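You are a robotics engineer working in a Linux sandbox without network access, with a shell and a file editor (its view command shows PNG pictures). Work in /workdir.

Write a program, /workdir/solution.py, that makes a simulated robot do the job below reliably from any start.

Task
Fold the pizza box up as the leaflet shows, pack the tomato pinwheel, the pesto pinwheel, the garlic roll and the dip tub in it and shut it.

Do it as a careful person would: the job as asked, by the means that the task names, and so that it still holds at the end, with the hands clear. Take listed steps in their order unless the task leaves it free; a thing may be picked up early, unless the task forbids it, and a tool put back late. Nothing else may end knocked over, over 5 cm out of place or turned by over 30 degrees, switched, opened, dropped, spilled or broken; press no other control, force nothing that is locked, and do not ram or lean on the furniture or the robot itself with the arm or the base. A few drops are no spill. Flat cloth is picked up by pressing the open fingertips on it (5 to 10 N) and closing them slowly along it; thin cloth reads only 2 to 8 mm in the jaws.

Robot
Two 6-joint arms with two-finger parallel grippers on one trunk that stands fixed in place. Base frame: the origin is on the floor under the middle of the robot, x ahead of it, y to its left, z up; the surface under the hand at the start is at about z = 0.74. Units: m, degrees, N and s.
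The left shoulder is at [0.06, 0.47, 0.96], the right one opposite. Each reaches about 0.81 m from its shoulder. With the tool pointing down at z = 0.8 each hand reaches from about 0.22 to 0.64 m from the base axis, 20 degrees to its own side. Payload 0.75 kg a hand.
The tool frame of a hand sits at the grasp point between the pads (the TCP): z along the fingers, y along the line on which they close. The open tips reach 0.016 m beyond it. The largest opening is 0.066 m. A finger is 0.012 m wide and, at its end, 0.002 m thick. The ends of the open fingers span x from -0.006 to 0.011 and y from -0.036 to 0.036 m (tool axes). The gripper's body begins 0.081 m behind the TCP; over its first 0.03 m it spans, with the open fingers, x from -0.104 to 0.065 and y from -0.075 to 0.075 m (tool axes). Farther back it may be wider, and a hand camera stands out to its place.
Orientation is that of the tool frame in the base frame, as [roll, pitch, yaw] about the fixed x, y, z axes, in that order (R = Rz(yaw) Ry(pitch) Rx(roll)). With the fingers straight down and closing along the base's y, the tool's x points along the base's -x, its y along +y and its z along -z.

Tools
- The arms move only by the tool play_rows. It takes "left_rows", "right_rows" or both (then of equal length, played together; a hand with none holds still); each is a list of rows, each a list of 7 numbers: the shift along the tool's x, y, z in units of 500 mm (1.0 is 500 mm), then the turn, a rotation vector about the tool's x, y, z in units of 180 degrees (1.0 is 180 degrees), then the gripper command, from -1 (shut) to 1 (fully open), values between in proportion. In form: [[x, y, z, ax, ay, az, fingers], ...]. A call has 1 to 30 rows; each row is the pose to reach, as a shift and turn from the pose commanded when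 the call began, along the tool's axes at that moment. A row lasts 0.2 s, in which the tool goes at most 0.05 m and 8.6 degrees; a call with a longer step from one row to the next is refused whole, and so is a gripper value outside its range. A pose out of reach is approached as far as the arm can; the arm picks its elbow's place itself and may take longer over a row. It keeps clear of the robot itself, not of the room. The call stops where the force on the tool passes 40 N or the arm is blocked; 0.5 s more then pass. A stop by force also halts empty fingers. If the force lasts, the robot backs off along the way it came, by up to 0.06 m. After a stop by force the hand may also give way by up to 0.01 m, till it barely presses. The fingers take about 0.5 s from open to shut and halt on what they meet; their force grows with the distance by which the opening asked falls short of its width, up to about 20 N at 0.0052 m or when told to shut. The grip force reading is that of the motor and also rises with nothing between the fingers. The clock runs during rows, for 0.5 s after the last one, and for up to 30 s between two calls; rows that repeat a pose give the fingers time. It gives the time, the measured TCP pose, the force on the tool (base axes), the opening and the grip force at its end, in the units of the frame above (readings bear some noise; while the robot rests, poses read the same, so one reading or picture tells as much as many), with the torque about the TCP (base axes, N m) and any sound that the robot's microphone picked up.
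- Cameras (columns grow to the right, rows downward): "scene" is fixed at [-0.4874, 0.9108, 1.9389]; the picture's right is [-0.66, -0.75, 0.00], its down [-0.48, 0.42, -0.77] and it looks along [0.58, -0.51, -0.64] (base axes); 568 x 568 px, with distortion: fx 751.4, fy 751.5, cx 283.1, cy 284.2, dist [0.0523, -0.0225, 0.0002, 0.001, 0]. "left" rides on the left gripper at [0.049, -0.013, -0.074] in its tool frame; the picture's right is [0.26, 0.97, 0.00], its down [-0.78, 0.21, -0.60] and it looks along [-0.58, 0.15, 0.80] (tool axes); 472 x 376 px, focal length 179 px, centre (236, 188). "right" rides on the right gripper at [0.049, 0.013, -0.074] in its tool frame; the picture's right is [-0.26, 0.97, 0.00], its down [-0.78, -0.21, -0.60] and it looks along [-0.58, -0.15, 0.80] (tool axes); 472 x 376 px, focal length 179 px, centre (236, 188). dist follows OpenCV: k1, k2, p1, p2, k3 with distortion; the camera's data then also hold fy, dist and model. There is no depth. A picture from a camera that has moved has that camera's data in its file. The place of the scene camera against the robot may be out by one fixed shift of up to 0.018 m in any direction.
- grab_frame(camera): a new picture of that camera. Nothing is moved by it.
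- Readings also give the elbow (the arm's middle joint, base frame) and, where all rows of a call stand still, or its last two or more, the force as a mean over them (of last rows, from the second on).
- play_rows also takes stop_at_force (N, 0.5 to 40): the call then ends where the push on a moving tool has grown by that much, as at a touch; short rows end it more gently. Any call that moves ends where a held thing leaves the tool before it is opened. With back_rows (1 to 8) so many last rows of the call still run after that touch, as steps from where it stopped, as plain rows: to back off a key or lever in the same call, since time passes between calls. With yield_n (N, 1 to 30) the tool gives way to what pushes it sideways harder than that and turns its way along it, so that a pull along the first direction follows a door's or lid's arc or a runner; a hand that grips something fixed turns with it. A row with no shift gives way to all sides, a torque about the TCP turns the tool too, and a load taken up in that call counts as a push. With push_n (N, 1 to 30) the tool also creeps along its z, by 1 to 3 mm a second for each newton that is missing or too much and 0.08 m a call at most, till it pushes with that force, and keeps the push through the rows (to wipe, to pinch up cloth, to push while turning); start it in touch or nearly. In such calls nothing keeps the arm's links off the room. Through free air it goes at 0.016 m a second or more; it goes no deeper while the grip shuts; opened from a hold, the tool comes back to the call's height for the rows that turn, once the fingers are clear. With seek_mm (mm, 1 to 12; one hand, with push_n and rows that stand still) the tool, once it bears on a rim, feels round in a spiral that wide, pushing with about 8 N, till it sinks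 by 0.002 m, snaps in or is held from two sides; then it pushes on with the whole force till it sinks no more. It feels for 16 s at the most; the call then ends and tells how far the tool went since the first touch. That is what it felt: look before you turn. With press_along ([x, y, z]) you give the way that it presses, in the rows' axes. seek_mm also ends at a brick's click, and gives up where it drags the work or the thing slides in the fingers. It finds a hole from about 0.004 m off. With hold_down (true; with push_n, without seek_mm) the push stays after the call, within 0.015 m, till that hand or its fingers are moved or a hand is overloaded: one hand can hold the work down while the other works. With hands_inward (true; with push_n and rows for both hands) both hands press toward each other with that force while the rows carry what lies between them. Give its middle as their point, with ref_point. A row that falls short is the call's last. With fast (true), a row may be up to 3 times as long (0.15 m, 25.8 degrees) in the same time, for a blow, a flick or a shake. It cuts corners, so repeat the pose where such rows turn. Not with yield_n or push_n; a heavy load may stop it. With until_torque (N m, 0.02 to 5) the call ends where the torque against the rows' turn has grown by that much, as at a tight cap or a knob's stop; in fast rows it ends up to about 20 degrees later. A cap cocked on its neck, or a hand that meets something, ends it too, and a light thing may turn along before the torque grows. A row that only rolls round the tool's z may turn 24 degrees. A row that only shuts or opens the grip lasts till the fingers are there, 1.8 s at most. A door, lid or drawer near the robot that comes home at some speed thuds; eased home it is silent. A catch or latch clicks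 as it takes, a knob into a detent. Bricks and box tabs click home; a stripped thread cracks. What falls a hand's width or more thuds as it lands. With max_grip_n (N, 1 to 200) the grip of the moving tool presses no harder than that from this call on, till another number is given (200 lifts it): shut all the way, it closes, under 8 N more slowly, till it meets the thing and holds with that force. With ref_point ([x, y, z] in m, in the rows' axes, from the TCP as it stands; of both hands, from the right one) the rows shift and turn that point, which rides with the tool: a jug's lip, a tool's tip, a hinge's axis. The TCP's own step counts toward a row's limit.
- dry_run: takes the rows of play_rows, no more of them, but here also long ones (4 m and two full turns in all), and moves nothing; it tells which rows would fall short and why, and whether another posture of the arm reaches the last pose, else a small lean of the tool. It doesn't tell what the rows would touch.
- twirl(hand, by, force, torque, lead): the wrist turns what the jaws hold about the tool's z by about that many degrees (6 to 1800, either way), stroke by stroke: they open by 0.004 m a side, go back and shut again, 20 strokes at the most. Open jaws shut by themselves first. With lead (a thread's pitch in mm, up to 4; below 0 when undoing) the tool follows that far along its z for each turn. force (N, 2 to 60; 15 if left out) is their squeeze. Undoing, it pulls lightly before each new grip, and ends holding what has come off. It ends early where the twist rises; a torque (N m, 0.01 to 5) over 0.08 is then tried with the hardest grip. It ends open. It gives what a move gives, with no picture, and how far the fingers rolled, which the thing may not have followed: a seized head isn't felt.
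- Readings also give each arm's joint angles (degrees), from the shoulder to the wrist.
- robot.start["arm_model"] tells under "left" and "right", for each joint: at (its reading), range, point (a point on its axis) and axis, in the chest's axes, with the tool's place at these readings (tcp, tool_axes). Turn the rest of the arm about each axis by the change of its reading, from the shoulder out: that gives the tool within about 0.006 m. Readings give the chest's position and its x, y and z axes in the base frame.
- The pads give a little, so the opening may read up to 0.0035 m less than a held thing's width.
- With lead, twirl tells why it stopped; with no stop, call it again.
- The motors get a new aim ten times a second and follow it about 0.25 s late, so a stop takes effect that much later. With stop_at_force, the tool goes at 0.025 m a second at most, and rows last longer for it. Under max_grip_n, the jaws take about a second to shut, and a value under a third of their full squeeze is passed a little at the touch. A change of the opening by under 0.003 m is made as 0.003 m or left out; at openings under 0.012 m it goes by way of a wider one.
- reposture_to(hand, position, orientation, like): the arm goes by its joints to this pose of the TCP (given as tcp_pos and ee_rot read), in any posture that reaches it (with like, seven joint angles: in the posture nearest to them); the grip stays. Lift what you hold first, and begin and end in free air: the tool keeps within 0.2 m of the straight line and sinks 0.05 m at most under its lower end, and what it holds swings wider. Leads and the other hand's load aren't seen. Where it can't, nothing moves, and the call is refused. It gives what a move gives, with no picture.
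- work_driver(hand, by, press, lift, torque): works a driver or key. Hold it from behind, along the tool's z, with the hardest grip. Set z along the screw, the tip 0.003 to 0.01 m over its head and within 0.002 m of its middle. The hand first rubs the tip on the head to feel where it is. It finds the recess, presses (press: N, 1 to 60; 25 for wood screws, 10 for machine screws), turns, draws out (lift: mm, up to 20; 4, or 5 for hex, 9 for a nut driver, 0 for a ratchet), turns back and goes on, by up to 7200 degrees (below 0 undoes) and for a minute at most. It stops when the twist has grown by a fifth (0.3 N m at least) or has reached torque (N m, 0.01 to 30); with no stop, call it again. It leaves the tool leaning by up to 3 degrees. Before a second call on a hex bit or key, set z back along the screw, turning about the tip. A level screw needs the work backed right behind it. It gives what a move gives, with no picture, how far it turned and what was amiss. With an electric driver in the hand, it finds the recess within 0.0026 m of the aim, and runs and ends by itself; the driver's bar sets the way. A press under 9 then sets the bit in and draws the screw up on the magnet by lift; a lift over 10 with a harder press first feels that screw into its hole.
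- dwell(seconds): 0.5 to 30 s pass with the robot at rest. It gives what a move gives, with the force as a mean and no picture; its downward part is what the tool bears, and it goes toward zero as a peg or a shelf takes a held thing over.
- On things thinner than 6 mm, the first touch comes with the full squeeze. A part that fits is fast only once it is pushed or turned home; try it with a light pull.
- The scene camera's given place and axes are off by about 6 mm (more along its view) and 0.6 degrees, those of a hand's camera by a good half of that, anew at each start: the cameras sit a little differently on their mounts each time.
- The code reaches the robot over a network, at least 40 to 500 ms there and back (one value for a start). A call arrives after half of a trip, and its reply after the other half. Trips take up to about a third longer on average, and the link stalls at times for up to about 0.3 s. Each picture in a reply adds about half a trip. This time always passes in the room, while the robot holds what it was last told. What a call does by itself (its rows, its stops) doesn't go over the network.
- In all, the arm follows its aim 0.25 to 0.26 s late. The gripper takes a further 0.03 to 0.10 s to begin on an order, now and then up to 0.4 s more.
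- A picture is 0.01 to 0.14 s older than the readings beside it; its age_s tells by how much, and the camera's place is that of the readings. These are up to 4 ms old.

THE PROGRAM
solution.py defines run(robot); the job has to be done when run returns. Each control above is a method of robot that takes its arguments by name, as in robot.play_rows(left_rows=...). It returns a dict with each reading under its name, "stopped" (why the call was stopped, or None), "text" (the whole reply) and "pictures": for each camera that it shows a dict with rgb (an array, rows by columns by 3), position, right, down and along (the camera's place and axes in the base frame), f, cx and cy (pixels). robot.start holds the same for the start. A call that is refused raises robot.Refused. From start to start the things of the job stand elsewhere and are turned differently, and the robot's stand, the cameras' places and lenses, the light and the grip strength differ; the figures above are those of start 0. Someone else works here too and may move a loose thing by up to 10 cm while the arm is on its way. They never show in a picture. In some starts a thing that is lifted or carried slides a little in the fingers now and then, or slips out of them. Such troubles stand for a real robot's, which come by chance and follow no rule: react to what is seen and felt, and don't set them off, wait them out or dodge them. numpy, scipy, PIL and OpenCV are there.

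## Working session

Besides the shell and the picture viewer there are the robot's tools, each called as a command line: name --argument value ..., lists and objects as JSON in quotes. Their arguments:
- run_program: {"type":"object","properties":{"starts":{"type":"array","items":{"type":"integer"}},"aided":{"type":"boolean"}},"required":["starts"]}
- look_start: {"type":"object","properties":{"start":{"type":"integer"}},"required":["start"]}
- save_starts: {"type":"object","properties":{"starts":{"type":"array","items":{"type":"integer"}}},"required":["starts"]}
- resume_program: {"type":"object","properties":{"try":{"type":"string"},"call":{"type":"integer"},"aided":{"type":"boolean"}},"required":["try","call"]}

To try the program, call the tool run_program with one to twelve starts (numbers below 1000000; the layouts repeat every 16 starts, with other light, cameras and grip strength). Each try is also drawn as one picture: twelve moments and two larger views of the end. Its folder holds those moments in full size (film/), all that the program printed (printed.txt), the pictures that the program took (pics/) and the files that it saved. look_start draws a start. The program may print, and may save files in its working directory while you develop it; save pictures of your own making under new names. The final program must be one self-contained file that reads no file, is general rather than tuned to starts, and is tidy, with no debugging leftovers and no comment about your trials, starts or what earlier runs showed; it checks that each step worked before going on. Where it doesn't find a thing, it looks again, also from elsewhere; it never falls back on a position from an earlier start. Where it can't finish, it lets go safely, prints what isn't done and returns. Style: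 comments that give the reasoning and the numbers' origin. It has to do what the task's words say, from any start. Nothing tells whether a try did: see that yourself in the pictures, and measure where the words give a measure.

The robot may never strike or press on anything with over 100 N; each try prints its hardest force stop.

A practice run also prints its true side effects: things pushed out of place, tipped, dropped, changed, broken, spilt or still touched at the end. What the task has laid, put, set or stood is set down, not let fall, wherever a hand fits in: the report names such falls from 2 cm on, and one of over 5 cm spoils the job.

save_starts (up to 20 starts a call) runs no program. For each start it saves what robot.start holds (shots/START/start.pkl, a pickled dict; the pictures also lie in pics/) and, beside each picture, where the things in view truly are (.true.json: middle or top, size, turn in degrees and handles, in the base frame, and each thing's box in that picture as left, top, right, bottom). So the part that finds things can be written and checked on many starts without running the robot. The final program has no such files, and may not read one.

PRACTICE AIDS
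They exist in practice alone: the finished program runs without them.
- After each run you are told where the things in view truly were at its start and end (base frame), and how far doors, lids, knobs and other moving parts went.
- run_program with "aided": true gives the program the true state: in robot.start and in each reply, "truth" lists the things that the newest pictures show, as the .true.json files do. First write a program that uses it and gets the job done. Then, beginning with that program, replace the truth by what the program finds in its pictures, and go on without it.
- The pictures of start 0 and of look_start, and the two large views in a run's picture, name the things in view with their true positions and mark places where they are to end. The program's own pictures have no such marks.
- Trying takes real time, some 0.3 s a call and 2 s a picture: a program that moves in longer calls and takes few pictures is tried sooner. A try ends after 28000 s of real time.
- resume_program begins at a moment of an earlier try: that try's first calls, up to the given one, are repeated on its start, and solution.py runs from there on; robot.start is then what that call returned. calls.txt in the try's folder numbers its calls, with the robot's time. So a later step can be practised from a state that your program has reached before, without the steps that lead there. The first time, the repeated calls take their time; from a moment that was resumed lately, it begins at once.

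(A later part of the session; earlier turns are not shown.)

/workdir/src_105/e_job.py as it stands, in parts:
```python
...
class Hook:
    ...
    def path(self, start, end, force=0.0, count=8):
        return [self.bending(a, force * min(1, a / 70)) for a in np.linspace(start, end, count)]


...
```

```bash
cd /workdir && sed -n 1560,1840p solution.py; ls runs/105_start1300 runs/105_start1300/film; ls runs/105_start1300/pics | tail -30
```

```text
        else:
            hooks = [Hook(hand, (0, -299), -Y, 41.3, 30, X, lean, spare) for lean in (-30, -15, 0, 15, 30)]
            spots = [(0, -170), (0, -190), (0, -210)]
        hook = hooks[self.stance(hand, [[h.at(56, 55), h.at(48, 0)] + h.path(30, end, 0, 4) for h in hooks])]
        self.go(hand, hook.at(56, 70))
        self.recheck()
        self.get_under(hook, 10)
        self.pin(OTHER[hand], spots, hook.path(20, end))
        self.crease(hook, name, end, 4.5)
        self.est.expect("back", 8, 3)
        self.park(hand)
        self.confirm(name, kept(end), least)

    # ---- packing

    def slot(self, name):
        B, c = self.est.box()
        return c + B @ vec(*FOOD[name][2], CARD)

    def see_food(self, cam, name, around, span, refuted=()):
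        """Where the middle of a food's underside is: in the box, on the lid, on the board or on the table."""
        taken = [*refuted, *(self.slot(other) for other in self.packed if other != name)]
        place = spot_food(cam, name, around, span, taken)
        if place is None:
            return None
        B, c = self.est.box()
        x, y, _ = B.T @ (place - c)
        if abs(x) < 80 and -300 < y < 84:
            place[2] = TABLE + CARD + max(0, -86.5 - y) * sin(self.angle("back"))
        else:
            u = cam.project(place + [35 * vec(cos(a), sin(a), 0) for a in range(0, 360, 10)])
            wood, grey = cam.sample(cam.warm, u, 0) > 0.4, cam.sample(cam.card, u, 0) < -0.5
            place[2] = BOARD if wood.sum() > grey.sum() else TABLE
        return spot_food(cam, name, place, 16, taken)

    def seek_food(self, name, refuted):
        """Look from above, leaving out the places where a closer look has shown that it is not."""
        for x, y in LOOKOUTS:
            away = vec(x, y, 0) - SHOULDER["left"]
            self.travel("left", vec(x, y, TABLE + 185), tool(atan2(away[1], away[0]), 4), OPEN)
            cam = self.look("left")
            place = self.see_food(cam, name, vec(x + 20, y, BOARD), 200, refuted)
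            if place is not None:
                return place, cam
        raise Trouble(f"the {name} is not to be seen")

    def food_grip(self, name, place, cam):
        """Tool axes for taking and for setting down: as upright as reach allows, the fingers clear of the rest."""
        arm, away, best = self.arm["left"], place - SHOULDER["left"], None
        others = [spot_food(cam, other, place, 90, [place]) for other in FOOD if other != name]
        others = np.array([(*p + 12 * UP, FOOD_RADIUS) for p in others if p is not None] + [(0, 0, 0, 0)])
        self.shape = {k: v for k, v in self.est.panels().items() if k not in ("base", "back", "lid")}
        for lean, swerve in product(range(0, 37, 6), (0, 22, -22, 45, -45, 68, -68, 90)):
            R, Q = tool(atan2(away[1], away[0]) + swerve, lean), self.est.box()[0] @ tool(FOOD[name][3], lean)
            poses = (place + 7 * UP, R), (place + 75 * UP, R), (self.slot(name) + 75 * UP, Q)
            if all(arm.reaches(*pose) and arm.joints_for(*pose)[2] > 46 for pose in poses):
                fingers = balls("left", arm.joints_for(*poses[0]), OPEN)[:10]
                clear = min(4, apart(fingers, others), self.distances(fingers)["box"] + 6)
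                score = clear - lean / 10 - abs(swerve) / 50
                if best is None or score > best[0]:
                    best = score, R, Q
        if best is None:
            raise Trouble(f"the {name} is out of reach")
        return best[1:]

    def pack(self, again, name):
        arm, refuted = self.arm["left"], []
        if again or not self.packed:
            self.park("right")
            self.park("left")
        self.survey()
        place, cam = self.seek_food(name, refuted)
        # It may be moved while the hand is on its way, so the hand goes down only once a look from close by agrees.
        for _ in range(6):
            if name in self.packed and norm(place - self.slot(name)) < 10:
                return
            R, Q = self.food_grip(name, place, cam)
            low = UP * (5 + tip_drop(R))
            self.travel("left", place + low + 55 * UP, R, OPEN, rest=1)
            cam = self.look("left")
            aimed_at, place = place, self.see_food(cam, name, place, 120)
            if place is None:
                refuted.append(aimed_at)
                place, cam = self.seek_food(name, refuted)
            elif norm(place - aimed_at) < 12:
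                break
        else:
            raise Trouble(f"the {name} doesn't keep still")
        self.packed.discard(name)
        self.move(step=8, left=[(place + low + 40 * UP, R), (place + low, R)], rest=1)
        # Dough keeps a dent from 7 N on.
        self.play({"left": [(arm.goal, 0)] * 4}, max_grip_n=4)
        holding = lambda: abs(arm.width - FOOD[name][1]) < 11
        if not holding():
            raise Trouble(f"the fingers have missed the {name}")
        # Over the 54 mm front wall, with a margin for sag and for sliding in the fingers.
        over = lambda p: vec(*p[:2], TABLE + 70) + low
        to = self.slot(name)
        try:
            self.move(step=14, left=[(over(place), R), (over(to), Q)])
            self.move(step=7, left=[(to + low, Q)], rest=1)
        except Trouble:
            # Empty jaws take a second to shut. Whatever still keeps them open is put back, not let fall.
            self.took(self.robot.dwell(seconds=1.5))
            if holding():
                self.move(step=8, left=[(over(arm.pose()[0]), R), (over(place), R), (place + low, R)])
            raise
        self.packed.add(name)
        self.play({"left": [(arm.goal, min(OPEN, max(arm.width, FOOD[name][1]) + 9))] * 2})
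        self.move(step=10, left=[(to + low - Q[:, 2] * 40, Q), (over(to), Q, OPEN)])
        if spot_food(self.look("left"), name, to, 12) is None:
            raise Trouble(f"the {name} is not in its place")

    # ---- shutting

    def on_lid(self, back, lid, reach, force):
        """The right's open fingertips side by side on the lid's outside, `reach` from its hinge."""
        R, t = fold({"back": back, "lid": lid})["lid"]
        A = jaws(X, 0, Y, 45)
        return R @ vec(0, -136.6 - reach, -5 * abs(R[:, 2] @ A[:, 0])) + t, A, 50, R[:, 2] * force

    def astride(self, lid, push):
        """One fingertip 7 mm from the hinge, where the back bears it, and one farther up the lid.

        The first keeps the light box from sliding, and the hand's tilt alone sets the lid's angle."""
        R, t = fold({"back": 90, "lid": lid})["lid"]
        return R @ vec(0, -136.6 - 7 - OPEN / 2, 0) + t, jaws(Y, 90 - lid, X, 0), OPEN, push

    def on_flap(self, lid, flap, reach, force):
        """The left's open fingertips side by side on the flap's outside, `reach` from its crease."""
        R, t = fold({"back": 89, "lid": lid + 1, "flap": flap})["flap"]
        A = jaws(X, 0, -Y, 50)
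        return R @ vec(0, -299 - reach, 0) + t + 5 * A[:, 0], A, 50, R[:, 2] * force

    def square_ears(self):
        """A back ear that a finger has brushed stays out, and the back would jam under it. So push both in."""
        R = jaws(X, 0, Y, 25)
        self.go("right", (vec(0, -118, 80), R, OPEN))
        self.recheck()
        self.slide(8, rest=1, right=[(vec(0, -116, 28), R), (vec(0, -95, 28), R), (vec(0, -76, 28), R, OPEN, 3 * Y)])
        self.slide(10, right=[(vec(0, -100, 30), R, OPEN, NONE), (vec(0, -112, 90), R)])

    def raise_lid(self):
        """Stand the back up, then bring the lid over till its wings are inside; the left holds the box."""
        self.grip_side("left")
        self.carry("left", 395, -35, 5)
        self.upright("left", 89, 4)
        back, lid = self.angle("back"), self.angle("lid")
        if lid > 20 and back + lid > 62:
            # Pushed anywhere but at its hinge, a lid that is creased already would jam its wings on the ears.
            self.let_go("left")
            fence = self.on_flap(0, 0, 0, 0)[1]
            self.go("left", (vec(0, 115, 45), fence, 50))
            self.slide(8, left=[(vec(0, 90, 28), fence, 50, -Y)])
            p, R, gap, _ = self.on_lid(back, lid, 12, 0)
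            self.go("right", (p - 25 * Y, R, gap))
            self.slide(5, right=[self.on_lid(a, lid, 12, 3) for a in np.linspace(back, 91, 5)])
            return self.slide(8, right=[self.astride(lid + 4, vec(0, 2, -3))])
        if back < 25:
            self.square_ears()
            R = self.on_lid(0, 0, 0, 0)[1]
            self.go("right", (vec(0, -325, 60), R, 50))
            self.recheck()
            self.slide(8, right=[(vec(0, y, tip_drop(R) + 2.5), R) for y in (-315, -290)])
            path = [self.on_lid(a, min(a - 5, 10), 148, 0.6) for a in np.linspace(max(10, back), 60, 6)]
        else:
            self.go("right", self.on_lid(back - 18, lid, 135, 0))
            path = [self.on_lid(back, lid, 135, 0.6)]
        # Under this push the lid's own crease gives by 10 degrees.
        path += [self.on_lid(a, max(lid, 0) + 10, reach, 0.8) for a, reach in ((70, 135), (80, 118), (91, 100))]
        self.slide(12, right=path)
        self.est.shaken(3, 2)
        self.see_lid(90, max(lid, 0) + 10)
        if self.angle("back") < 70:
            raise Trouble("the back doesn't rise")
        # Farther down than 43 degrees, the flap would meet the left hand.
        self.slide(8, right=[self.on_lid(91, a, 100, 1.2) for a in (max(25, lid + 12), 42)])
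        self.slide(8, right=[self.astride(43, vec(0, 2, -3))])
        p, R = self.here("left")
        self.slide(8, left=[(p, R, 0, NONE), (p, R, 16), (p - R[:, 2] * 60, R), (p - R[:, 2] * 60 + 50 * Y, R)])
        self.held = None

    def see_lid(self, *expected):
        """How far back and lid are folded together: 180 when shut."""
        states = [expected, (88, 91), (85, 80), (88, 68), (12, 80), (12, 110)]
        states += product((8, 20, 32, 44, 56, 70, 88), range(0, 57, 14))
        self.survey(*({"back": back, "lid": lid} for back, lid in states))
        return self.angle("back") + self.angle("lid")

    def tuck(self):
        """At a lid angle of 66 the flap's edge is 20 mm over the front wall; from 98 degrees on it clears that wall."""
        hold = vec(0, 2, -6)
        self.slide(6, right=[self.astride(a, hold) for a in (58, 66)])
        self.est.expect("back", 90, 1)
        self.est.expect("lid", 66, 3)
        self.est.shaken(3, 2)
        first = min(self.angle("flap"), 70) - 18
        p, R = self.on_flap(66, first, 34, 0)[:2]
        self.go("left", (p + vec(0, 25, 10), R, 50))
        self.recheck()
        if self.angle("lid") < 55:
            raise Trouble("the lid doesn't come down")
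        self.slide(5, left=[self.on_flap(66, a, 33, f) for a, f in ((first, 0), (80, 1), (95, 2), (114, 3))])
        # Both hands go down together; the left's tips slide up the flap to stay over the front wall.
        for lid, flap, reach in ((72, 114, 30), (77, 112, 23), (80, 108, 15)):
            self.slide(3, left=[self.on_flap(lid, flap, reach, 3)], right=[self.astride(lid, hold)])
        self.slide(8, left=[(vec(0, 125, 85), R, 50, NONE)])
        self.slide(4, rest=3, right=[self.astride(91.5, hold)])
        self.slide(6, rest=3, right=[self.astride(66, hold)])
        self.est.expect("flap", 88, 1)
        if self.see_lid(88, 91) < 174:
            self.est.expect("flap", 50, 10)
            return False
        return True

    def shut(self, again):
        """The flap is pushed in past the front wall. It then springs against that wall, which keeps the lid shut."""
        if again:
            if self.see_lid(self.angle("back"), self.angle("lid")) > 174:
                return
            self.measure("flap", self.angle("flap"))
        if self.angle("back") + self.angle("lid") < 130:
            self.raise_lid()
        else:
            self.go("right", self.astride(self.angle("lid") - 10, NONE))
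        if not any(self.tuck() for _ in range(3)):
            raise Trouble("the flap doesn't go in")
        self.lift("right")
        self.robot.dwell(seconds=3)
        self.est.shaken(4, 2)
        if self.see_lid(88, 91) < 174:
            self.est.expect("flap", 55, 10)
            raise Trouble("the lid has sprung open")

    # ---- all of it

    def steps(self):
        yield "finding the blank", self.find_blank
        yield "the far side", self.far_side
        yield "the near side", self.near_side
        for end, step in (("back", self.back_ear), ("front", self.front_ear)):
            for side in ("near", "far"):
                yield f"the {side} {end} ear", partial(step, side=side)
        yield "raising the front wall", self.raise_front
        yield "locking the front wall", self.lock_front
        yield "floating the lid", self.float_lid
        # The wings have to rest square to pass inside the sides, so they are creased flat.
        # The flap is bent less, as its spring is needed.
        for name, hand, end, place in (("near wing", "left", 172, (438, 55, -3)),
                                       ("far wing", "right", 172, (425, 55, -12)),
                                       ("flap", "right", 125, (425, 55, -12))):
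            yield "the " + name, partial(self.lid_flap, name=name, hand=hand, end=end, place=place)
        for name in FOOD:
            yield "packing the " + name, partial(self.pack, name=name)
        yield "shutting the lid", self.shut

    def attempt(self, title, step):
        """Do a step; after trouble, take the hands out and begin it again."""
        for again in range(TRIES):
            try:
                if again:
                    self.held = None
                    self.withdraw()
                    self.est.shaken(12, 4)
                step(again)
                return True
            except (Trouble, self.robot.Refused) as why:
                print(f"{title}: {why}")
        return False


def run(robot):
    job = Job(robot)
    left = list(job.steps())
    while left and job.attempt(*left[0]):
        left.pop(0)
    with suppress(Trouble, robot.Refused):
        job.withdraw()
    print("Not done: " + ", ".join(title for title, _ in left) if left else "The box is folded, packed and shut.")
runs/105_start1300:
calls.txt
film
film.png
pics
printed.txt
solution.py

runs/105_start1300/film:
00_0s.png
01_88s.png
02_138s.png
03_224s.png
04_309s.png
05_450s.png
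06_520s.png
07_612s.png
08_687s.png
09_831s.png
10_873s.png
11_913s.png
414_scene.json
414_scene.png
415_left.json
415_left.png
416_right.json
416_right.png
419_scene.json
419_scene.png
420_left.json
420_left.png
421_right.json
421_right.png
427_scene.json
427_scene.png
428_left.json
428_left.png
429_right.json
429_right.png
437_scene.json
437_scene.png
438_left.json
438_left.png
439_right.json
439_right.png
442_scene.json
442_scene.png
443_left.json
443_left.png
444_right.json
444_right.png
```

```bash
cd /workdir && cat > endm.py <<'EOF'
import sys,glob,os,cv2,numpy as np
run=sys.argv[1]
rows=[]
for d in sorted(glob.glob(f'runs/{run}_start*')):
    sc=sorted(glob.glob(d+'/pics/*_scene.png'),key=lambda f:int(os.path.basename(f).split('_')[0]))
    lf=sorted(glob.glob(d+'/pics/*_left.png'),key=lambda f:int(os.path.basename(f).split('_')[0]))
    n=lambda f:int(os.path.basename(f).split('_')[0])
    scn={n(f) for f in sc}
    # last left picture that stands alone (the look after the last food was put down)
    alone=[f for f in lf if n(f)-1 not in scn]
    a=cv2.imread(alone[-1]); a=cv2.resize(a[20:340,76:396],(210,210),interpolation=cv2.INTER_AREA)
    e=cv2.imread(sorted(glob.glob(d+'/film/*.png'))[-1]); e=cv2.resize(e[235:445,215:425],(210,210))
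    t=np.hstack([a,e]); cv2.putText(t,d.split('start')[1],(3,14),0,0.5,(0,255,255),1)
    rows.append(t)
while len(rows)%3: rows.append(np.zeros_like(rows[0]))
cv2.imwrite('v/end.png',np.vstack([np.hstack(rows[i:i+3]) for i in range(0,len(rows),3)]))
EOF
python3 endm.py 105
```

```text
(no output)
```

View /workdir/v/end.png

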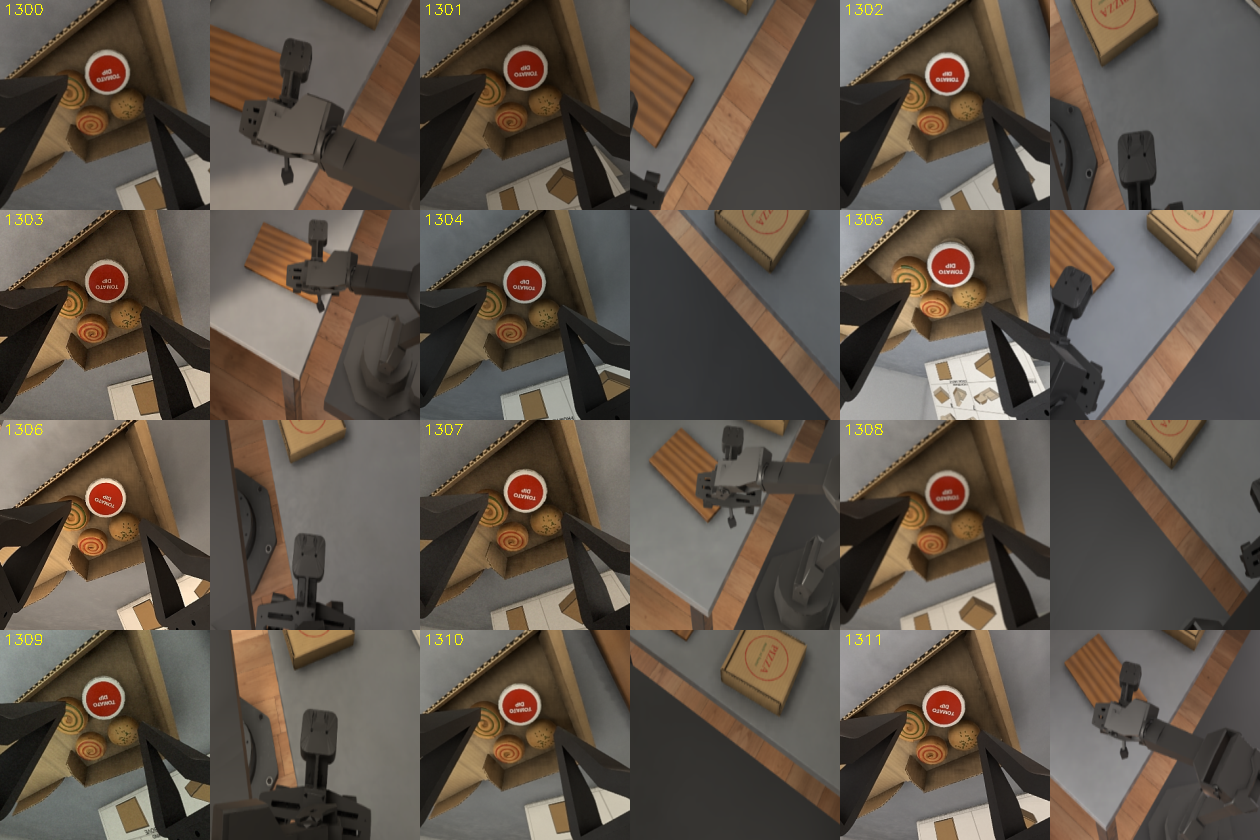

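run_program --starts '[1312,1313,1314,1315,1316,1317,1318,1319,1320,1321,1322,1323]'

```text
start 1312: the program ran to its end; ended at 847 s after 409 calls; force stops 0; side effects: none; picture: runs/106_start1312/film.png
truly, at the start (base frame, m): pizza box middle [0.477, -0.007, 0.741], turned -158.0 degrees; tomato pinwheel middle [0.357, 0.265, 0.764], turned -60.0 degrees; pizza box inside top [0.478, -0.008, 0.743], turned -158.0 degrees; pesto pinwheel middle [0.417, 0.329, 0.764], turned 70.0 degrees; garlic roll middle [0.477, 0.265, 0.767], turned -90.0 degrees; dip tub middle [0.535, 0.33, 0.767], turned -90.0 degrees; serving board middle [0.445, 0.297, 0.746], turned -90.0 degrees; pizza box right front ear middle [0.336, 0.057, 0.741], turned to -0.0 degrees (shut 90.0, open 0.0); pizza box right side middle [0.379, -0.047, 0.741], turned to 0.0 degrees (shut 90.0, open 0.0); pizza box front wall middle [0.435, 0.097, 0.741], turned to -0.0 degrees (shut 90.0, open 0.0); pizza box wall top middle [0.424, 0.123, 0.741], turned to -0.0 degrees (shut 90.0, open 0.0); pizza box inner wall middle [0.414, 0.149, 0.741], turned to 0.0 degrees (shut 90.0, open 0.0); pizza box right back ear middle [0.421, -0.15, 0.741], turned to 0.0 degrees (shut 90.0, open 0.0); pizza box back wall middle [0.52, -0.11, 0.741], turned to -0.0 degrees (shut 90.0, open 0.0); pizza box left front ear middle [0.534, 0.138, 0.741], turned to -0.0 degrees (shut 90.0, open 0.0); pizza box left side middle [0.576, 0.033, 0.741], turned to 0.0 degrees (shut 90.0, open 0.0)
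truly, at the end (base frame, m): pizza box middle [0.397, -0.025, 0.741], turned -175.0 degrees; serving board middle [0.445, 0.297, 0.746], turned -90.0 degrees; pizza box back wall middle [0.404, -0.112, 0.767], turned to 87.7 degrees (shut 90.0, open 0.0); pizza box wall top middle [0.39, 0.059, 0.791], turned to 90.6 degrees (shut 90.0, open 0.0); pizza box front wall middle [0.389, 0.062, 0.767], turned to 89.4 degrees (shut 90.0, open 0.0); pizza box right lid wing middle [0.322, -0.035, 0.772], turned to 96.4 degrees (shut 90.0, open 0.0); pizza box lid flap middle [0.39, 0.05, 0.771], turned to 87.4 degrees (shut 90.0, open 0.0); pizza box right side middle [0.315, -0.032, 0.767], turned to 89.4 degrees (shut 90.0, open 0.0); pizza box lid middle [0.397, -0.031, 0.791], turned to 92.3 degrees (shut 90.0, open 0.0)
truly, parts that move: pizza box right front ear turns from 90 (shut) to 0 (open) degrees: -0 at the start, -20.1 to 147.4 on the way, 89.6 at the end; pizza box right side turns from 90 (shut) to 0 (open) degrees: 0 at the start, -2.5 to 143.8 on the way, 89.4 at the end; pizza box front wall turns from 90 (shut) to 0 (open) degrees: -0 at the start, -0 to 90.8 on the way, 89.4 at the end; pizza box wall top turns from 90 (shut) to 0 (open) degrees: -0 at the start, -0 to 97.8 on the way, 90.6 at the end; pizza box inner wall turns from 90 (shut) to 0 (open) degrees: 0 at the start, 0 to 111.4 on the way, 88.6 at the end; pizza box right back ear turns from 90 (shut) to 0 (open) degrees: 0 at the start, -20.1 to 172 on the way, 91.8 at the end; pizza box back wall turns from 90 (shut) to 0 (open) degrees: -0 at the start, -1 to 90.6 on the way, 87.7 at the end; pizza box left front ear turns from 90 (shut) to 0 (open) degrees: -0 at the start, -14.2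 to 145.2 on the way, 89.6 at the end
The box is folded, packed and shut.

start 1313: the program ran to its end; ended at 912 s after 410 calls; force stops 0; side effects: none; picture: runs/106_start1313/film.png
truly, at the start (base frame, m): pizza box middle [0.445, -0.038, 0.741], turned 170.0 degrees; tomato pinwheel middle [0.37, 0.253, 0.764], turned -40.0 degrees; pizza box inside top [0.445, -0.04, 0.743], turned 170.0 degrees; pesto pinwheel middle [0.404, 0.334, 0.764], turned 90.0 degrees; garlic roll middle [0.483, 0.295, 0.767], turned -70.0 degrees; dip tub middle [0.515, 0.375, 0.767], turned -70.0 degrees; pizza box right side middle [0.341, -0.019, 0.741], turned to 0.0 degrees (shut 90.0, open 0.0); pizza box right front ear middle [0.361, 0.092, 0.741], turned to -0.0 degrees (shut 90.0, open 0.0); serving board middle [0.442, 0.314, 0.746], turned -70.0 degrees; pizza box right back ear middle [0.321, -0.128, 0.741], turned to 0.0 degrees (shut 90.0, open 0.0); pizza box front wall middle [0.466, 0.072, 0.741], turned to -0.0 degrees (shut 90.0, open 0.0); pizza box wall top middle [0.471, 0.1, 0.741], turned to -0.0 degrees (shut 90.0, open 0.0); pizza box back wall middle [0.425, -0.148, 0.741], turned to -0.0 degrees (shut 90.0, open 0.0); pizza box inner wall middle [0.476, 0.127, 0.741], turned to 0.0 degrees (shut 90.0, open 0.0); pizza box right lid wing middle [0.31, -0.239, 0.741], turned to 0.0 degrees (shut 90.0, open 0.0); pizza box left side middle [0.55, -0.058, 0.741], turned to 0.0 degrees (shut 90.0, open 0.0)
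truly, at the end (base frame, m): pizza box middle [0.395, -0.032, 0.741], turned -176.0 degrees; serving board middle [0.442, 0.314, 0.746], turned -70.0 degrees; pizza box back wall middle [0.401, -0.119, 0.767], turned to 87.7 degrees (shut 90.0, open 0.0); pizza box wall top middle [0.389, 0.051, 0.792], turned to 89.9 degrees (shut 90.0, open 0.0); pizza box front wall middle [0.389, 0.055, 0.767], turned to 89.4 degrees (shut 90.0, open 0.0); pizza box right lid wing middle [0.321, -0.041, 0.771], turned to 98.0 degrees (shut 90.0, open 0.0); pizza box inner wall middle [0.389, 0.048, 0.767], turned to 89.3 degrees (shut 90.0, open 0.0); pizza box right side middle [0.313, -0.038, 0.767], turned to 89.4 degrees (shut 90.0, open 0.0); pizza box lid flap middle [0.39, 0.043, 0.769], turned to 86.9 degrees (shut 90.0, open 0.0); pizza box lid middle [0.395, -0.039, 0.791], turned to 92.8 degrees (shut 90.0, open 0.0)
truly, parts that move: pizza box right side turns from 90 (shut) to 0 (open) degrees: 0 at the start, -5.8 to 142.6 on the way, 89.4 at the end; pizza box right front ear turns from 90 (shut) to 0 (open) degrees: -0 at the start, -16.6 to 156 on the way, 89.6 at the end; pizza box right back ear turns from 90 (shut) to 0 (open) degrees: 0 at the start, -16.6 to 172 on the way, 91.3 at the end; pizza box front wall turns from 90 (shut) to 0 (open) degrees: -0 at the start, -0 to 90.8 on the way, 89.4 at the end; pizza box wall top turns from 90 (shut) to 0 (open) degrees: -0 at the start, -0 to 97.9 on the way, 89.9 at the end; pizza box back wall turns from 90 (shut) to 0 (open) degrees: -0 at the start, -0.9 to 90.6 on the way, 87.7 at the end; pizza box inner wall turns from 90 (shut) to 0 (open) degrees: 0 at the start, 0 to 110 on the way, 89.3 at the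 end; pizza box right lid wing turns from 90 (shut) to 0 (open) degrees: 0 at the start, 0 to 172 on the way, 98 at the end
The box is folded, packed and shut.

start 1314: the program ran to its end; ended at 868 s after 398 calls; force stops 0; side effects: none; picture: runs/106_start1314/film.png
truly, at the start (base frame, m): pizza box middle [0.409, -0.041, 0.741], turned -171.0 degrees; tomato pinwheel middle [0.348, 0.283, 0.764], turned -73.0 degrees; pizza box inside top [0.409, -0.042, 0.743], turned -171.0 degrees; pesto pinwheel middle [0.42, 0.333, 0.764], turned 57.0 degrees; garlic roll middle [0.465, 0.257, 0.767], turned -103.0 degrees; dip tub middle [0.536, 0.307, 0.767], turned -103.0 degrees; pizza box right side middle [0.303, -0.058, 0.741], turned to 0.0 degrees (shut 90.0, open 0.0); pizza box right front ear middle [0.286, 0.053, 0.741], turned to -0.0 degrees (shut 90.0, open 0.0); serving board middle [0.441, 0.295, 0.746], turned -103.0 degrees; pizza box front wall middle [0.391, 0.07, 0.741], turned to -0.0 degrees (shut 90.0, open 0.0); pizza box wall top middle [0.386, 0.098, 0.741], turned to -0.0 degrees (shut 90.0, open 0.0); pizza box right back ear middle [0.321, -0.167, 0.741], turned to 0.0 degrees (shut 90.0, open 0.0); pizza box inner wall middle [0.382, 0.125, 0.741], turned to 0.0 degrees (shut 90.0, open 0.0); pizza box back wall middle [0.426, -0.151, 0.741], turned to -0.0 degrees (shut 90.0, open 0.0); pizza box left side middle [0.514, -0.024, 0.741], turned to 0.0 degrees (shut 90.0, open 0.0); pizza box left front ear middle [0.496, 0.087, 0.741], turned to -0.0 degrees (shut 90.0, open 0.0)
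truly, at the end (base frame, m): pizza box middle [0.387, -0.024, 0.741], turned -175.0 degrees; serving board middle [0.441, 0.295, 0.746], turned -103.0 degrees; pizza box back wall middle [0.395, -0.111, 0.767], turned to 88.0 degrees (shut 90.0, open 0.0); pizza box wall top middle [0.38, 0.059, 0.792], turned to 89.4 degrees (shut 90.0, open 0.0); pizza box front wall middle [0.38, 0.063, 0.767], turned to 89.4 degrees (shut 90.0, open 0.0); pizza box inner wall middle [0.381, 0.056, 0.767], turned to 89.7 degrees (shut 90.0, open 0.0); pizza box right lid wing middle [0.313, -0.034, 0.771], turned to 96.9 degrees (shut 90.0, open 0.0); pizza box lid flap middle [0.381, 0.051, 0.769], turned to 87.1 degrees (shut 90.0, open 0.0); pizza box right side middle [0.306, -0.031, 0.767], turned to 89.4 degrees (shut 90.0, open 0.0); pizza box lid middle [0.388, -0.03, 0.79], turned to 92.7 degrees (shut 90.0, open 0.0)
truly, parts that move: pizza box right side turns from 90 (shut) to 0 (open) degrees: 0 at the start, -4.8 to 144.5 on the way, 89.4 at the end; pizza box right front ear turns from 90 (shut) to 0 (open) degrees: -0 at the start, -21.3 to 156 on the way, 89.6 at the end; pizza box front wall turns from 90 (shut) to 0 (open) degrees: -0 at the start, -0 to 90.8 on the way, 89.4 at the end; pizza box wall top turns from 90 (shut) to 0 (open) degrees: -0 at the start, -0 to 97.9 on the way, 89.4 at the end; pizza box right back ear turns from 90 (shut) to 0 (open) degrees: 0 at the start, -21.2 to 172 on the way, 92.8 at the end; pizza box inner wall turns from 90 (shut) to 0 (open) degrees: 0 at the start, 0 to 108.9 on the way, 89.7 at the end; pizza box back wall turns from 90 (shut) to 0 (open) degrees: -0 at the start, -0.8 to 90.6 on the way, 88 at the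 end; pizza box left side turns from 90 (shut) to 0 (open) degrees: 0 at the start, 0 to 138.5 on the way, 89.4 at the end
The box is folded, packed and shut.

start 1315: the program ran to its end; ended at 857 s after 421 calls; force stops 0; side effects: none; picture: runs/106_start1315/film.png
truly, at the start (base frame, m): pizza box middle [0.412, -0.002, 0.741], turned 151.0 degrees; tomato pinwheel middle [0.387, 0.252, 0.764], turned -62.0 degrees; pizza box inside top [0.411, -0.003, 0.743], turned 151.0 degrees; pesto pinwheel middle [0.449, 0.314, 0.764], turned 68.0 degrees; garlic roll middle [0.507, 0.248, 0.767], turned -92.0 degrees; dip tub middle [0.567, 0.31, 0.767], turned -92.0 degrees; pizza box back wall middle [0.357, -0.099, 0.741], turned to -0.0 degrees (shut 90.0, open 0.0); pizza box right back ear middle [0.265, -0.047, 0.741], turned to 0.0 degrees (shut 90.0, open 0.0); pizza box right side middle [0.319, 0.051, 0.741], turned to -0.0 degrees (shut 90.0, open 0.0); pizza box left back ear middle [0.45, -0.151, 0.741], turned to 0.0 degrees (shut 90.0, open 0.0); pizza box left side middle [0.505, -0.054, 0.741], turned to -0.0 degrees (shut 90.0, open 0.0); pizza box lid middle [0.305, -0.192, 0.741], turned to -0.0 degrees (shut 90.0, open 0.0); pizza box right lid wing middle [0.219, -0.148, 0.741], turned to 0.0 degrees (shut 90.0, open 0.0); pizza box front wall middle [0.467, 0.096, 0.741], turned to -0.0 degrees (shut 90.0, open 0.0); pizza box right front ear middle [0.374, 0.149, 0.741], turned to -0.0 degrees (shut 90.0, open 0.0); pizza box wall top middle [0.48, 0.121, 0.741], turned to -0.0 degrees (shut 90.0, open 0.0)
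truly, at the end (base frame, m): pizza box middle [0.396, -0.025, 0.741], turned -176.0 degrees; serving board middle [0.476, 0.281, 0.746], turned -92.0 degrees; pizza box right back ear middle [0.348, -0.111, 0.767], turned to 91.0 degrees (shut 90.0, open 0.0); pizza box back wall middle [0.402, -0.112, 0.767], turned to 87.6 degrees (shut 90.0, open 0.0); pizza box wall top middle [0.389, 0.059, 0.792], turned to 90.3 degrees (shut 90.0, open 0.0); pizza box front wall middle [0.389, 0.062, 0.767], turned to 89.4 degrees (shut 90.0, open 0.0); pizza box lid flap middle [0.39, 0.05, 0.771], turned to 87.2 degrees (shut 90.0, open 0.0); pizza box right lid wing middle [0.321, -0.034, 0.772], turned to 97.0 degrees (shut 90.0, open 0.0); pizza box right side middle [0.314, -0.031, 0.767], turned to 89.3 degrees (shut 90.0, open 0.0); pizza box lid middle [0.396, -0.032, 0.791], turned to 92.5 degrees (shut 90.0, open 0.0)
truly, parts that move: pizza box back wall turns from 90 (shut) to 0 (open) degrees: -0 at the start, -0.7 to 90.6 on the way, 87.6 at the end; pizza box right back ear turns from 90 (shut) to 0 (open) degrees: 0 at the start, -19.5 to 172 on the way, 91 at the end; pizza box right side turns from 90 (shut) to 0 (open) degrees: -0 at the start, -2.2 to 143.6 on the way, 89.3 at the end; pizza box left back ear turns from 90 (shut) to 0 (open) degrees: 0 at the start, -7.2 to 172 on the way, 91.4 at the end; pizza box left side turns from 90 (shut) to 0 (open) degrees: -0 at the start, -0 to 138.3 on the way, 89.3 at the end; pizza box lid turns from 90 (shut) to 0 (open) degrees: -0 at the start, -1.6 to 92.5 on the way, 92.5 at the end; pizza box right lid wing turns from 90 (shut) to 0 (open) degrees: 0 at the start, 0 to 172 on the way, 97 at the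 end; pizza box front wall turns from 90 (shut) to 0 (open) degrees: -0 at the start, -0 to 90.8 on the way, 89.4 at the end
The box is folded, packed and shut.

start 1316: the program ran to its end; ended at 876 s after 413 calls; force stops 0; side effects: none; picture: runs/106_start1316/film.png
truly, at the start (base frame, m): pizza box middle [0.476, -0.06, 0.741], turned -162.0 degrees; tomato pinwheel middle [0.427, 0.258, 0.764], turned -46.0 degrees; pizza box inside top [0.477, -0.062, 0.743], turned -162.0 degrees; pesto pinwheel middle [0.47, 0.335, 0.764], turned 84.0 degrees; garlic roll middle [0.543, 0.287, 0.767], turned -76.0 degrees; dip tub middle [0.584, 0.363, 0.767], turned -76.0 degrees; pizza box right front ear middle [0.34, 0.013, 0.741], turned to -0.0 degrees (shut 90.0, open 0.0); pizza box right side middle [0.375, -0.094, 0.741], turned to 0.0 degrees (shut 90.0, open 0.0); serving board middle [0.505, 0.31, 0.746], turned -76.0 degrees; pizza box front wall middle [0.441, 0.046, 0.741], turned to -0.0 degrees (shut 90.0, open 0.0); pizza box wall top middle [0.432, 0.073, 0.741], turned to -0.0 degrees (shut 90.0, open 0.0); pizza box inner wall middle [0.424, 0.099, 0.741], turned to 0.0 degrees (shut 90.0, open 0.0); pizza box right back ear middle [0.409, -0.199, 0.741], turned to 0.0 degrees (shut 90.0, open 0.0); pizza box back wall middle [0.511, -0.167, 0.741], turned to -0.0 degrees (shut 90.0, open 0.0); pizza box left front ear middle [0.542, 0.08, 0.741], turned to -0.0 degrees (shut 90.0, open 0.0); pizza box left side middle [0.577, -0.027, 0.741], turned to 0.0 degrees (shut 90.0, open 0.0)
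truly, at the end (base frame, m): pizza box middle [0.393, -0.031, 0.741], turned -176.0 degrees; serving board middle [0.505, 0.31, 0.746], turned -76.0 degrees; pizza box right back ear middle [0.345, -0.118, 0.767], turned to 90.9 degrees (shut 90.0, open 0.0); pizza box back wall middle [0.399, -0.119, 0.767], turned to 87.7 degrees (shut 90.0, open 0.0); pizza box wall top middle [0.386, 0.052, 0.791], turned to 91.5 degrees (shut 90.0, open 0.0); pizza box front wall middle [0.386, 0.055, 0.767], turned to 89.4 degrees (shut 90.0, open 0.0); pizza box inner wall middle [0.387, 0.048, 0.767], turned to 87.7 degrees (shut 90.0, open 0.0); pizza box right lid wing middle [0.319, -0.041, 0.771], turned to 97.7 degrees (shut 90.0, open 0.0); pizza box lid flap middle [0.387, 0.044, 0.769], turned to 86.7 degrees (shut 90.0, open 0.0); pizza box right side middle [0.311, -0.038, 0.767], turned to 89.4 degrees (shut 90.0, open 0.0); pizza box lid middle [0.393, -0.038, 0.79], turned to 93.0 degrees (shut 90.0, open 0.0)
truly, parts that move: pizza box right front ear turns from 90 (shut) to 0 (open) degrees: -0 at the start, -20.2 to 155.5 on the way, 89.6 at the end; pizza box right side turns from 90 (shut) to 0 (open) degrees: 0 at the start, -1.6 to 143.7 on the way, 89.4 at the end; pizza box front wall turns from 90 (shut) to 0 (open) degrees: -0 at the start, -0 to 90.9 on the way, 89.4 at the end; pizza box wall top turns from 90 (shut) to 0 (open) degrees: -0 at the start, -0 to 96.5 on the way, 91.5 at the end; pizza box inner wall turns from 90 (shut) to 0 (open) degrees: 0 at the start, 0 to 107.1 on the way, 87.7 at the end; pizza box right back ear turns from 90 (shut) to 0 (open) degrees: 0 at the start, -20.2 to 172 on the way, 90.9 at the end; pizza box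 back wall turns from 90 (shut) to 0 (open) degrees: -0 at the start, -0.5 to 90.6 on the way, 87.7 at the end; pizza box left front ear turns from 90 (shut) to 0 (open) degrees: -0 at the start, -10.3 to 149.4 on the way, 89.6 at the end
The box is folded, packed and shut.

start 1317: the program ran to its end; ended at 903 s after 412 calls; force stops 0; side effects: none; picture: runs/106_start1317/film.png
truly, at the start (base frame, m): pizza box middle [0.449, -0.02, 0.741], turned -170.0 degrees; tomato pinwheel middle [0.366, 0.259, 0.764], turned -57.0 degrees; pizza box inside top [0.449, -0.022, 0.743], turned -170.0 degrees; pesto pinwheel middle [0.423, 0.325, 0.764], turned 73.0 degrees; garlic roll middle [0.486, 0.264, 0.767], turned -87.0 degrees; dip tub middle [0.541, 0.331, 0.767], turned -87.0 degrees; pizza box right side middle [0.344, -0.039, 0.741], turned to 0.0 degrees (shut 90.0, open 0.0); pizza box right front ear middle [0.324, 0.071, 0.741], turned to -0.0 degrees (shut 90.0, open 0.0); serving board middle [0.453, 0.295, 0.746], turned -87.0 degrees; pizza box right back ear middle [0.364, -0.149, 0.741], turned to 0.0 degrees (shut 90.0, open 0.0); pizza box front wall middle [0.429, 0.09, 0.741], turned to -0.0 degrees (shut 90.0, open 0.0); pizza box wall top middle [0.424, 0.118, 0.741], turned to -0.0 degrees (shut 90.0, open 0.0); pizza box inner wall middle [0.419, 0.145, 0.741], turned to 0.0 degrees (shut 90.0, open 0.0); pizza box back wall middle [0.469, -0.13, 0.741], turned to -0.0 degrees (shut 90.0, open 0.0); pizza box left side middle [0.554, -0.001, 0.741], turned to 0.0 degrees (shut 90.0, open 0.0); pizza box left front ear middle [0.534, 0.109, 0.741], turned to -0.0 degrees (shut 90.0, open 0.0)
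truly, at the end (base frame, m): pizza box middle [0.399, -0.025, 0.741], turned -175.0 degrees; serving board middle [0.453, 0.295, 0.746], turned -87.0 degrees; pizza box back wall middle [0.406, -0.113, 0.767], turned to 87.6 degrees (shut 90.0, open 0.0); pizza box wall top middle [0.392, 0.058, 0.792], turned to 89.4 degrees (shut 90.0, open 0.0); pizza box front wall middle [0.391, 0.061, 0.767], turned to 89.4 degrees (shut 90.0, open 0.0); pizza box lid flap middle [0.392, 0.05, 0.772], turned to 87.4 degrees (shut 90.0, open 0.0); pizza box right lid wing middle [0.325, -0.035, 0.773], turned to 97.5 degrees (shut 90.0, open 0.0); pizza box right side middle [0.317, -0.032, 0.767], turned to 89.6 degrees (shut 90.0, open 0.0); pizza box lid middle [0.399, -0.032, 0.792], turned to 92.2 degrees (shut 90.0, open 0.0)
truly, parts that move: pizza box right side turns from 90 (shut) to 0 (open) degrees: 0 at the start, -4.6 to 144.2 on the way, 89.6 at the end; pizza box right front ear turns from 90 (shut) to 0 (open) degrees: -0 at the start, -21 to 156 on the way, 89.6 at the end; pizza box right back ear turns from 90 (shut) to 0 (open) degrees: 0 at the start, -20.9 to 172 on the way, 90.6 at the end; pizza box front wall turns from 90 (shut) to 0 (open) degrees: -0 at the start, -0 to 90.8 on the way, 89.4 at the end; pizza box wall top turns from 90 (shut) to 0 (open) degrees: -0 at the start, -0 to 98.1 on the way, 89.4 at the end; pizza box inner wall turns from 90 (shut) to 0 (open) degrees: 0 at the start, 0 to 110.3 on the way, 89.8 at the end; pizza box back wall turns from 90 (shut) to 0 (open) degrees: -0 at the start, -1.4 to 90.6 on the way, 87.6 at the end; pizza box left side turns from 90 (shut) to 0 (open) degrees: 0 at the start, 0 to 139.8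 on the way, 89.6 at the end
The box is folded, packed and shut.

start 1318: the program ran to its end; ended at 1002 s after 410 calls; force stops 0; side effects: none; picture: runs/106_start1318/film.png
truly, at the start (base frame, m): pizza box middle [0.475, -0.066, 0.741], turned -164.0 degrees; tomato pinwheel middle [0.419, 0.239, 0.764], turned -63.0 degrees; pizza box inside top [0.476, -0.068, 0.743], turned -164.0 degrees; pesto pinwheel middle [0.482, 0.299, 0.764], turned 67.0 degrees; garlic roll middle [0.539, 0.232, 0.767], turned -93.0 degrees; dip tub middle [0.6, 0.293, 0.767], turned -93.0 degrees; pizza box right front ear middle [0.341, 0.012, 0.741], turned to -0.0 degrees (shut 90.0, open 0.0); pizza box right side middle [0.373, -0.096, 0.741], turned to 0.0 degrees (shut 90.0, open 0.0); serving board middle [0.508, 0.266, 0.746], turned -93.0 degrees; pizza box front wall middle [0.444, 0.041, 0.741], turned to -0.0 degrees (shut 90.0, open 0.0); pizza box wall top middle [0.436, 0.069, 0.741], turned to -0.0 degrees (shut 90.0, open 0.0); pizza box inner wall middle [0.428, 0.095, 0.741], turned to 0.0 degrees (shut 90.0, open 0.0); pizza box right back ear middle [0.404, -0.203, 0.741], turned to 0.0 degrees (shut 90.0, open 0.0); pizza box back wall middle [0.506, -0.173, 0.741], turned to -0.0 degrees (shut 90.0, open 0.0); pizza box left front ear middle [0.546, 0.072, 0.741], turned to -0.0 degrees (shut 90.0, open 0.0); pizza box left side middle [0.578, -0.036, 0.741], turned to 0.0 degrees (shut 90.0, open 0.0)
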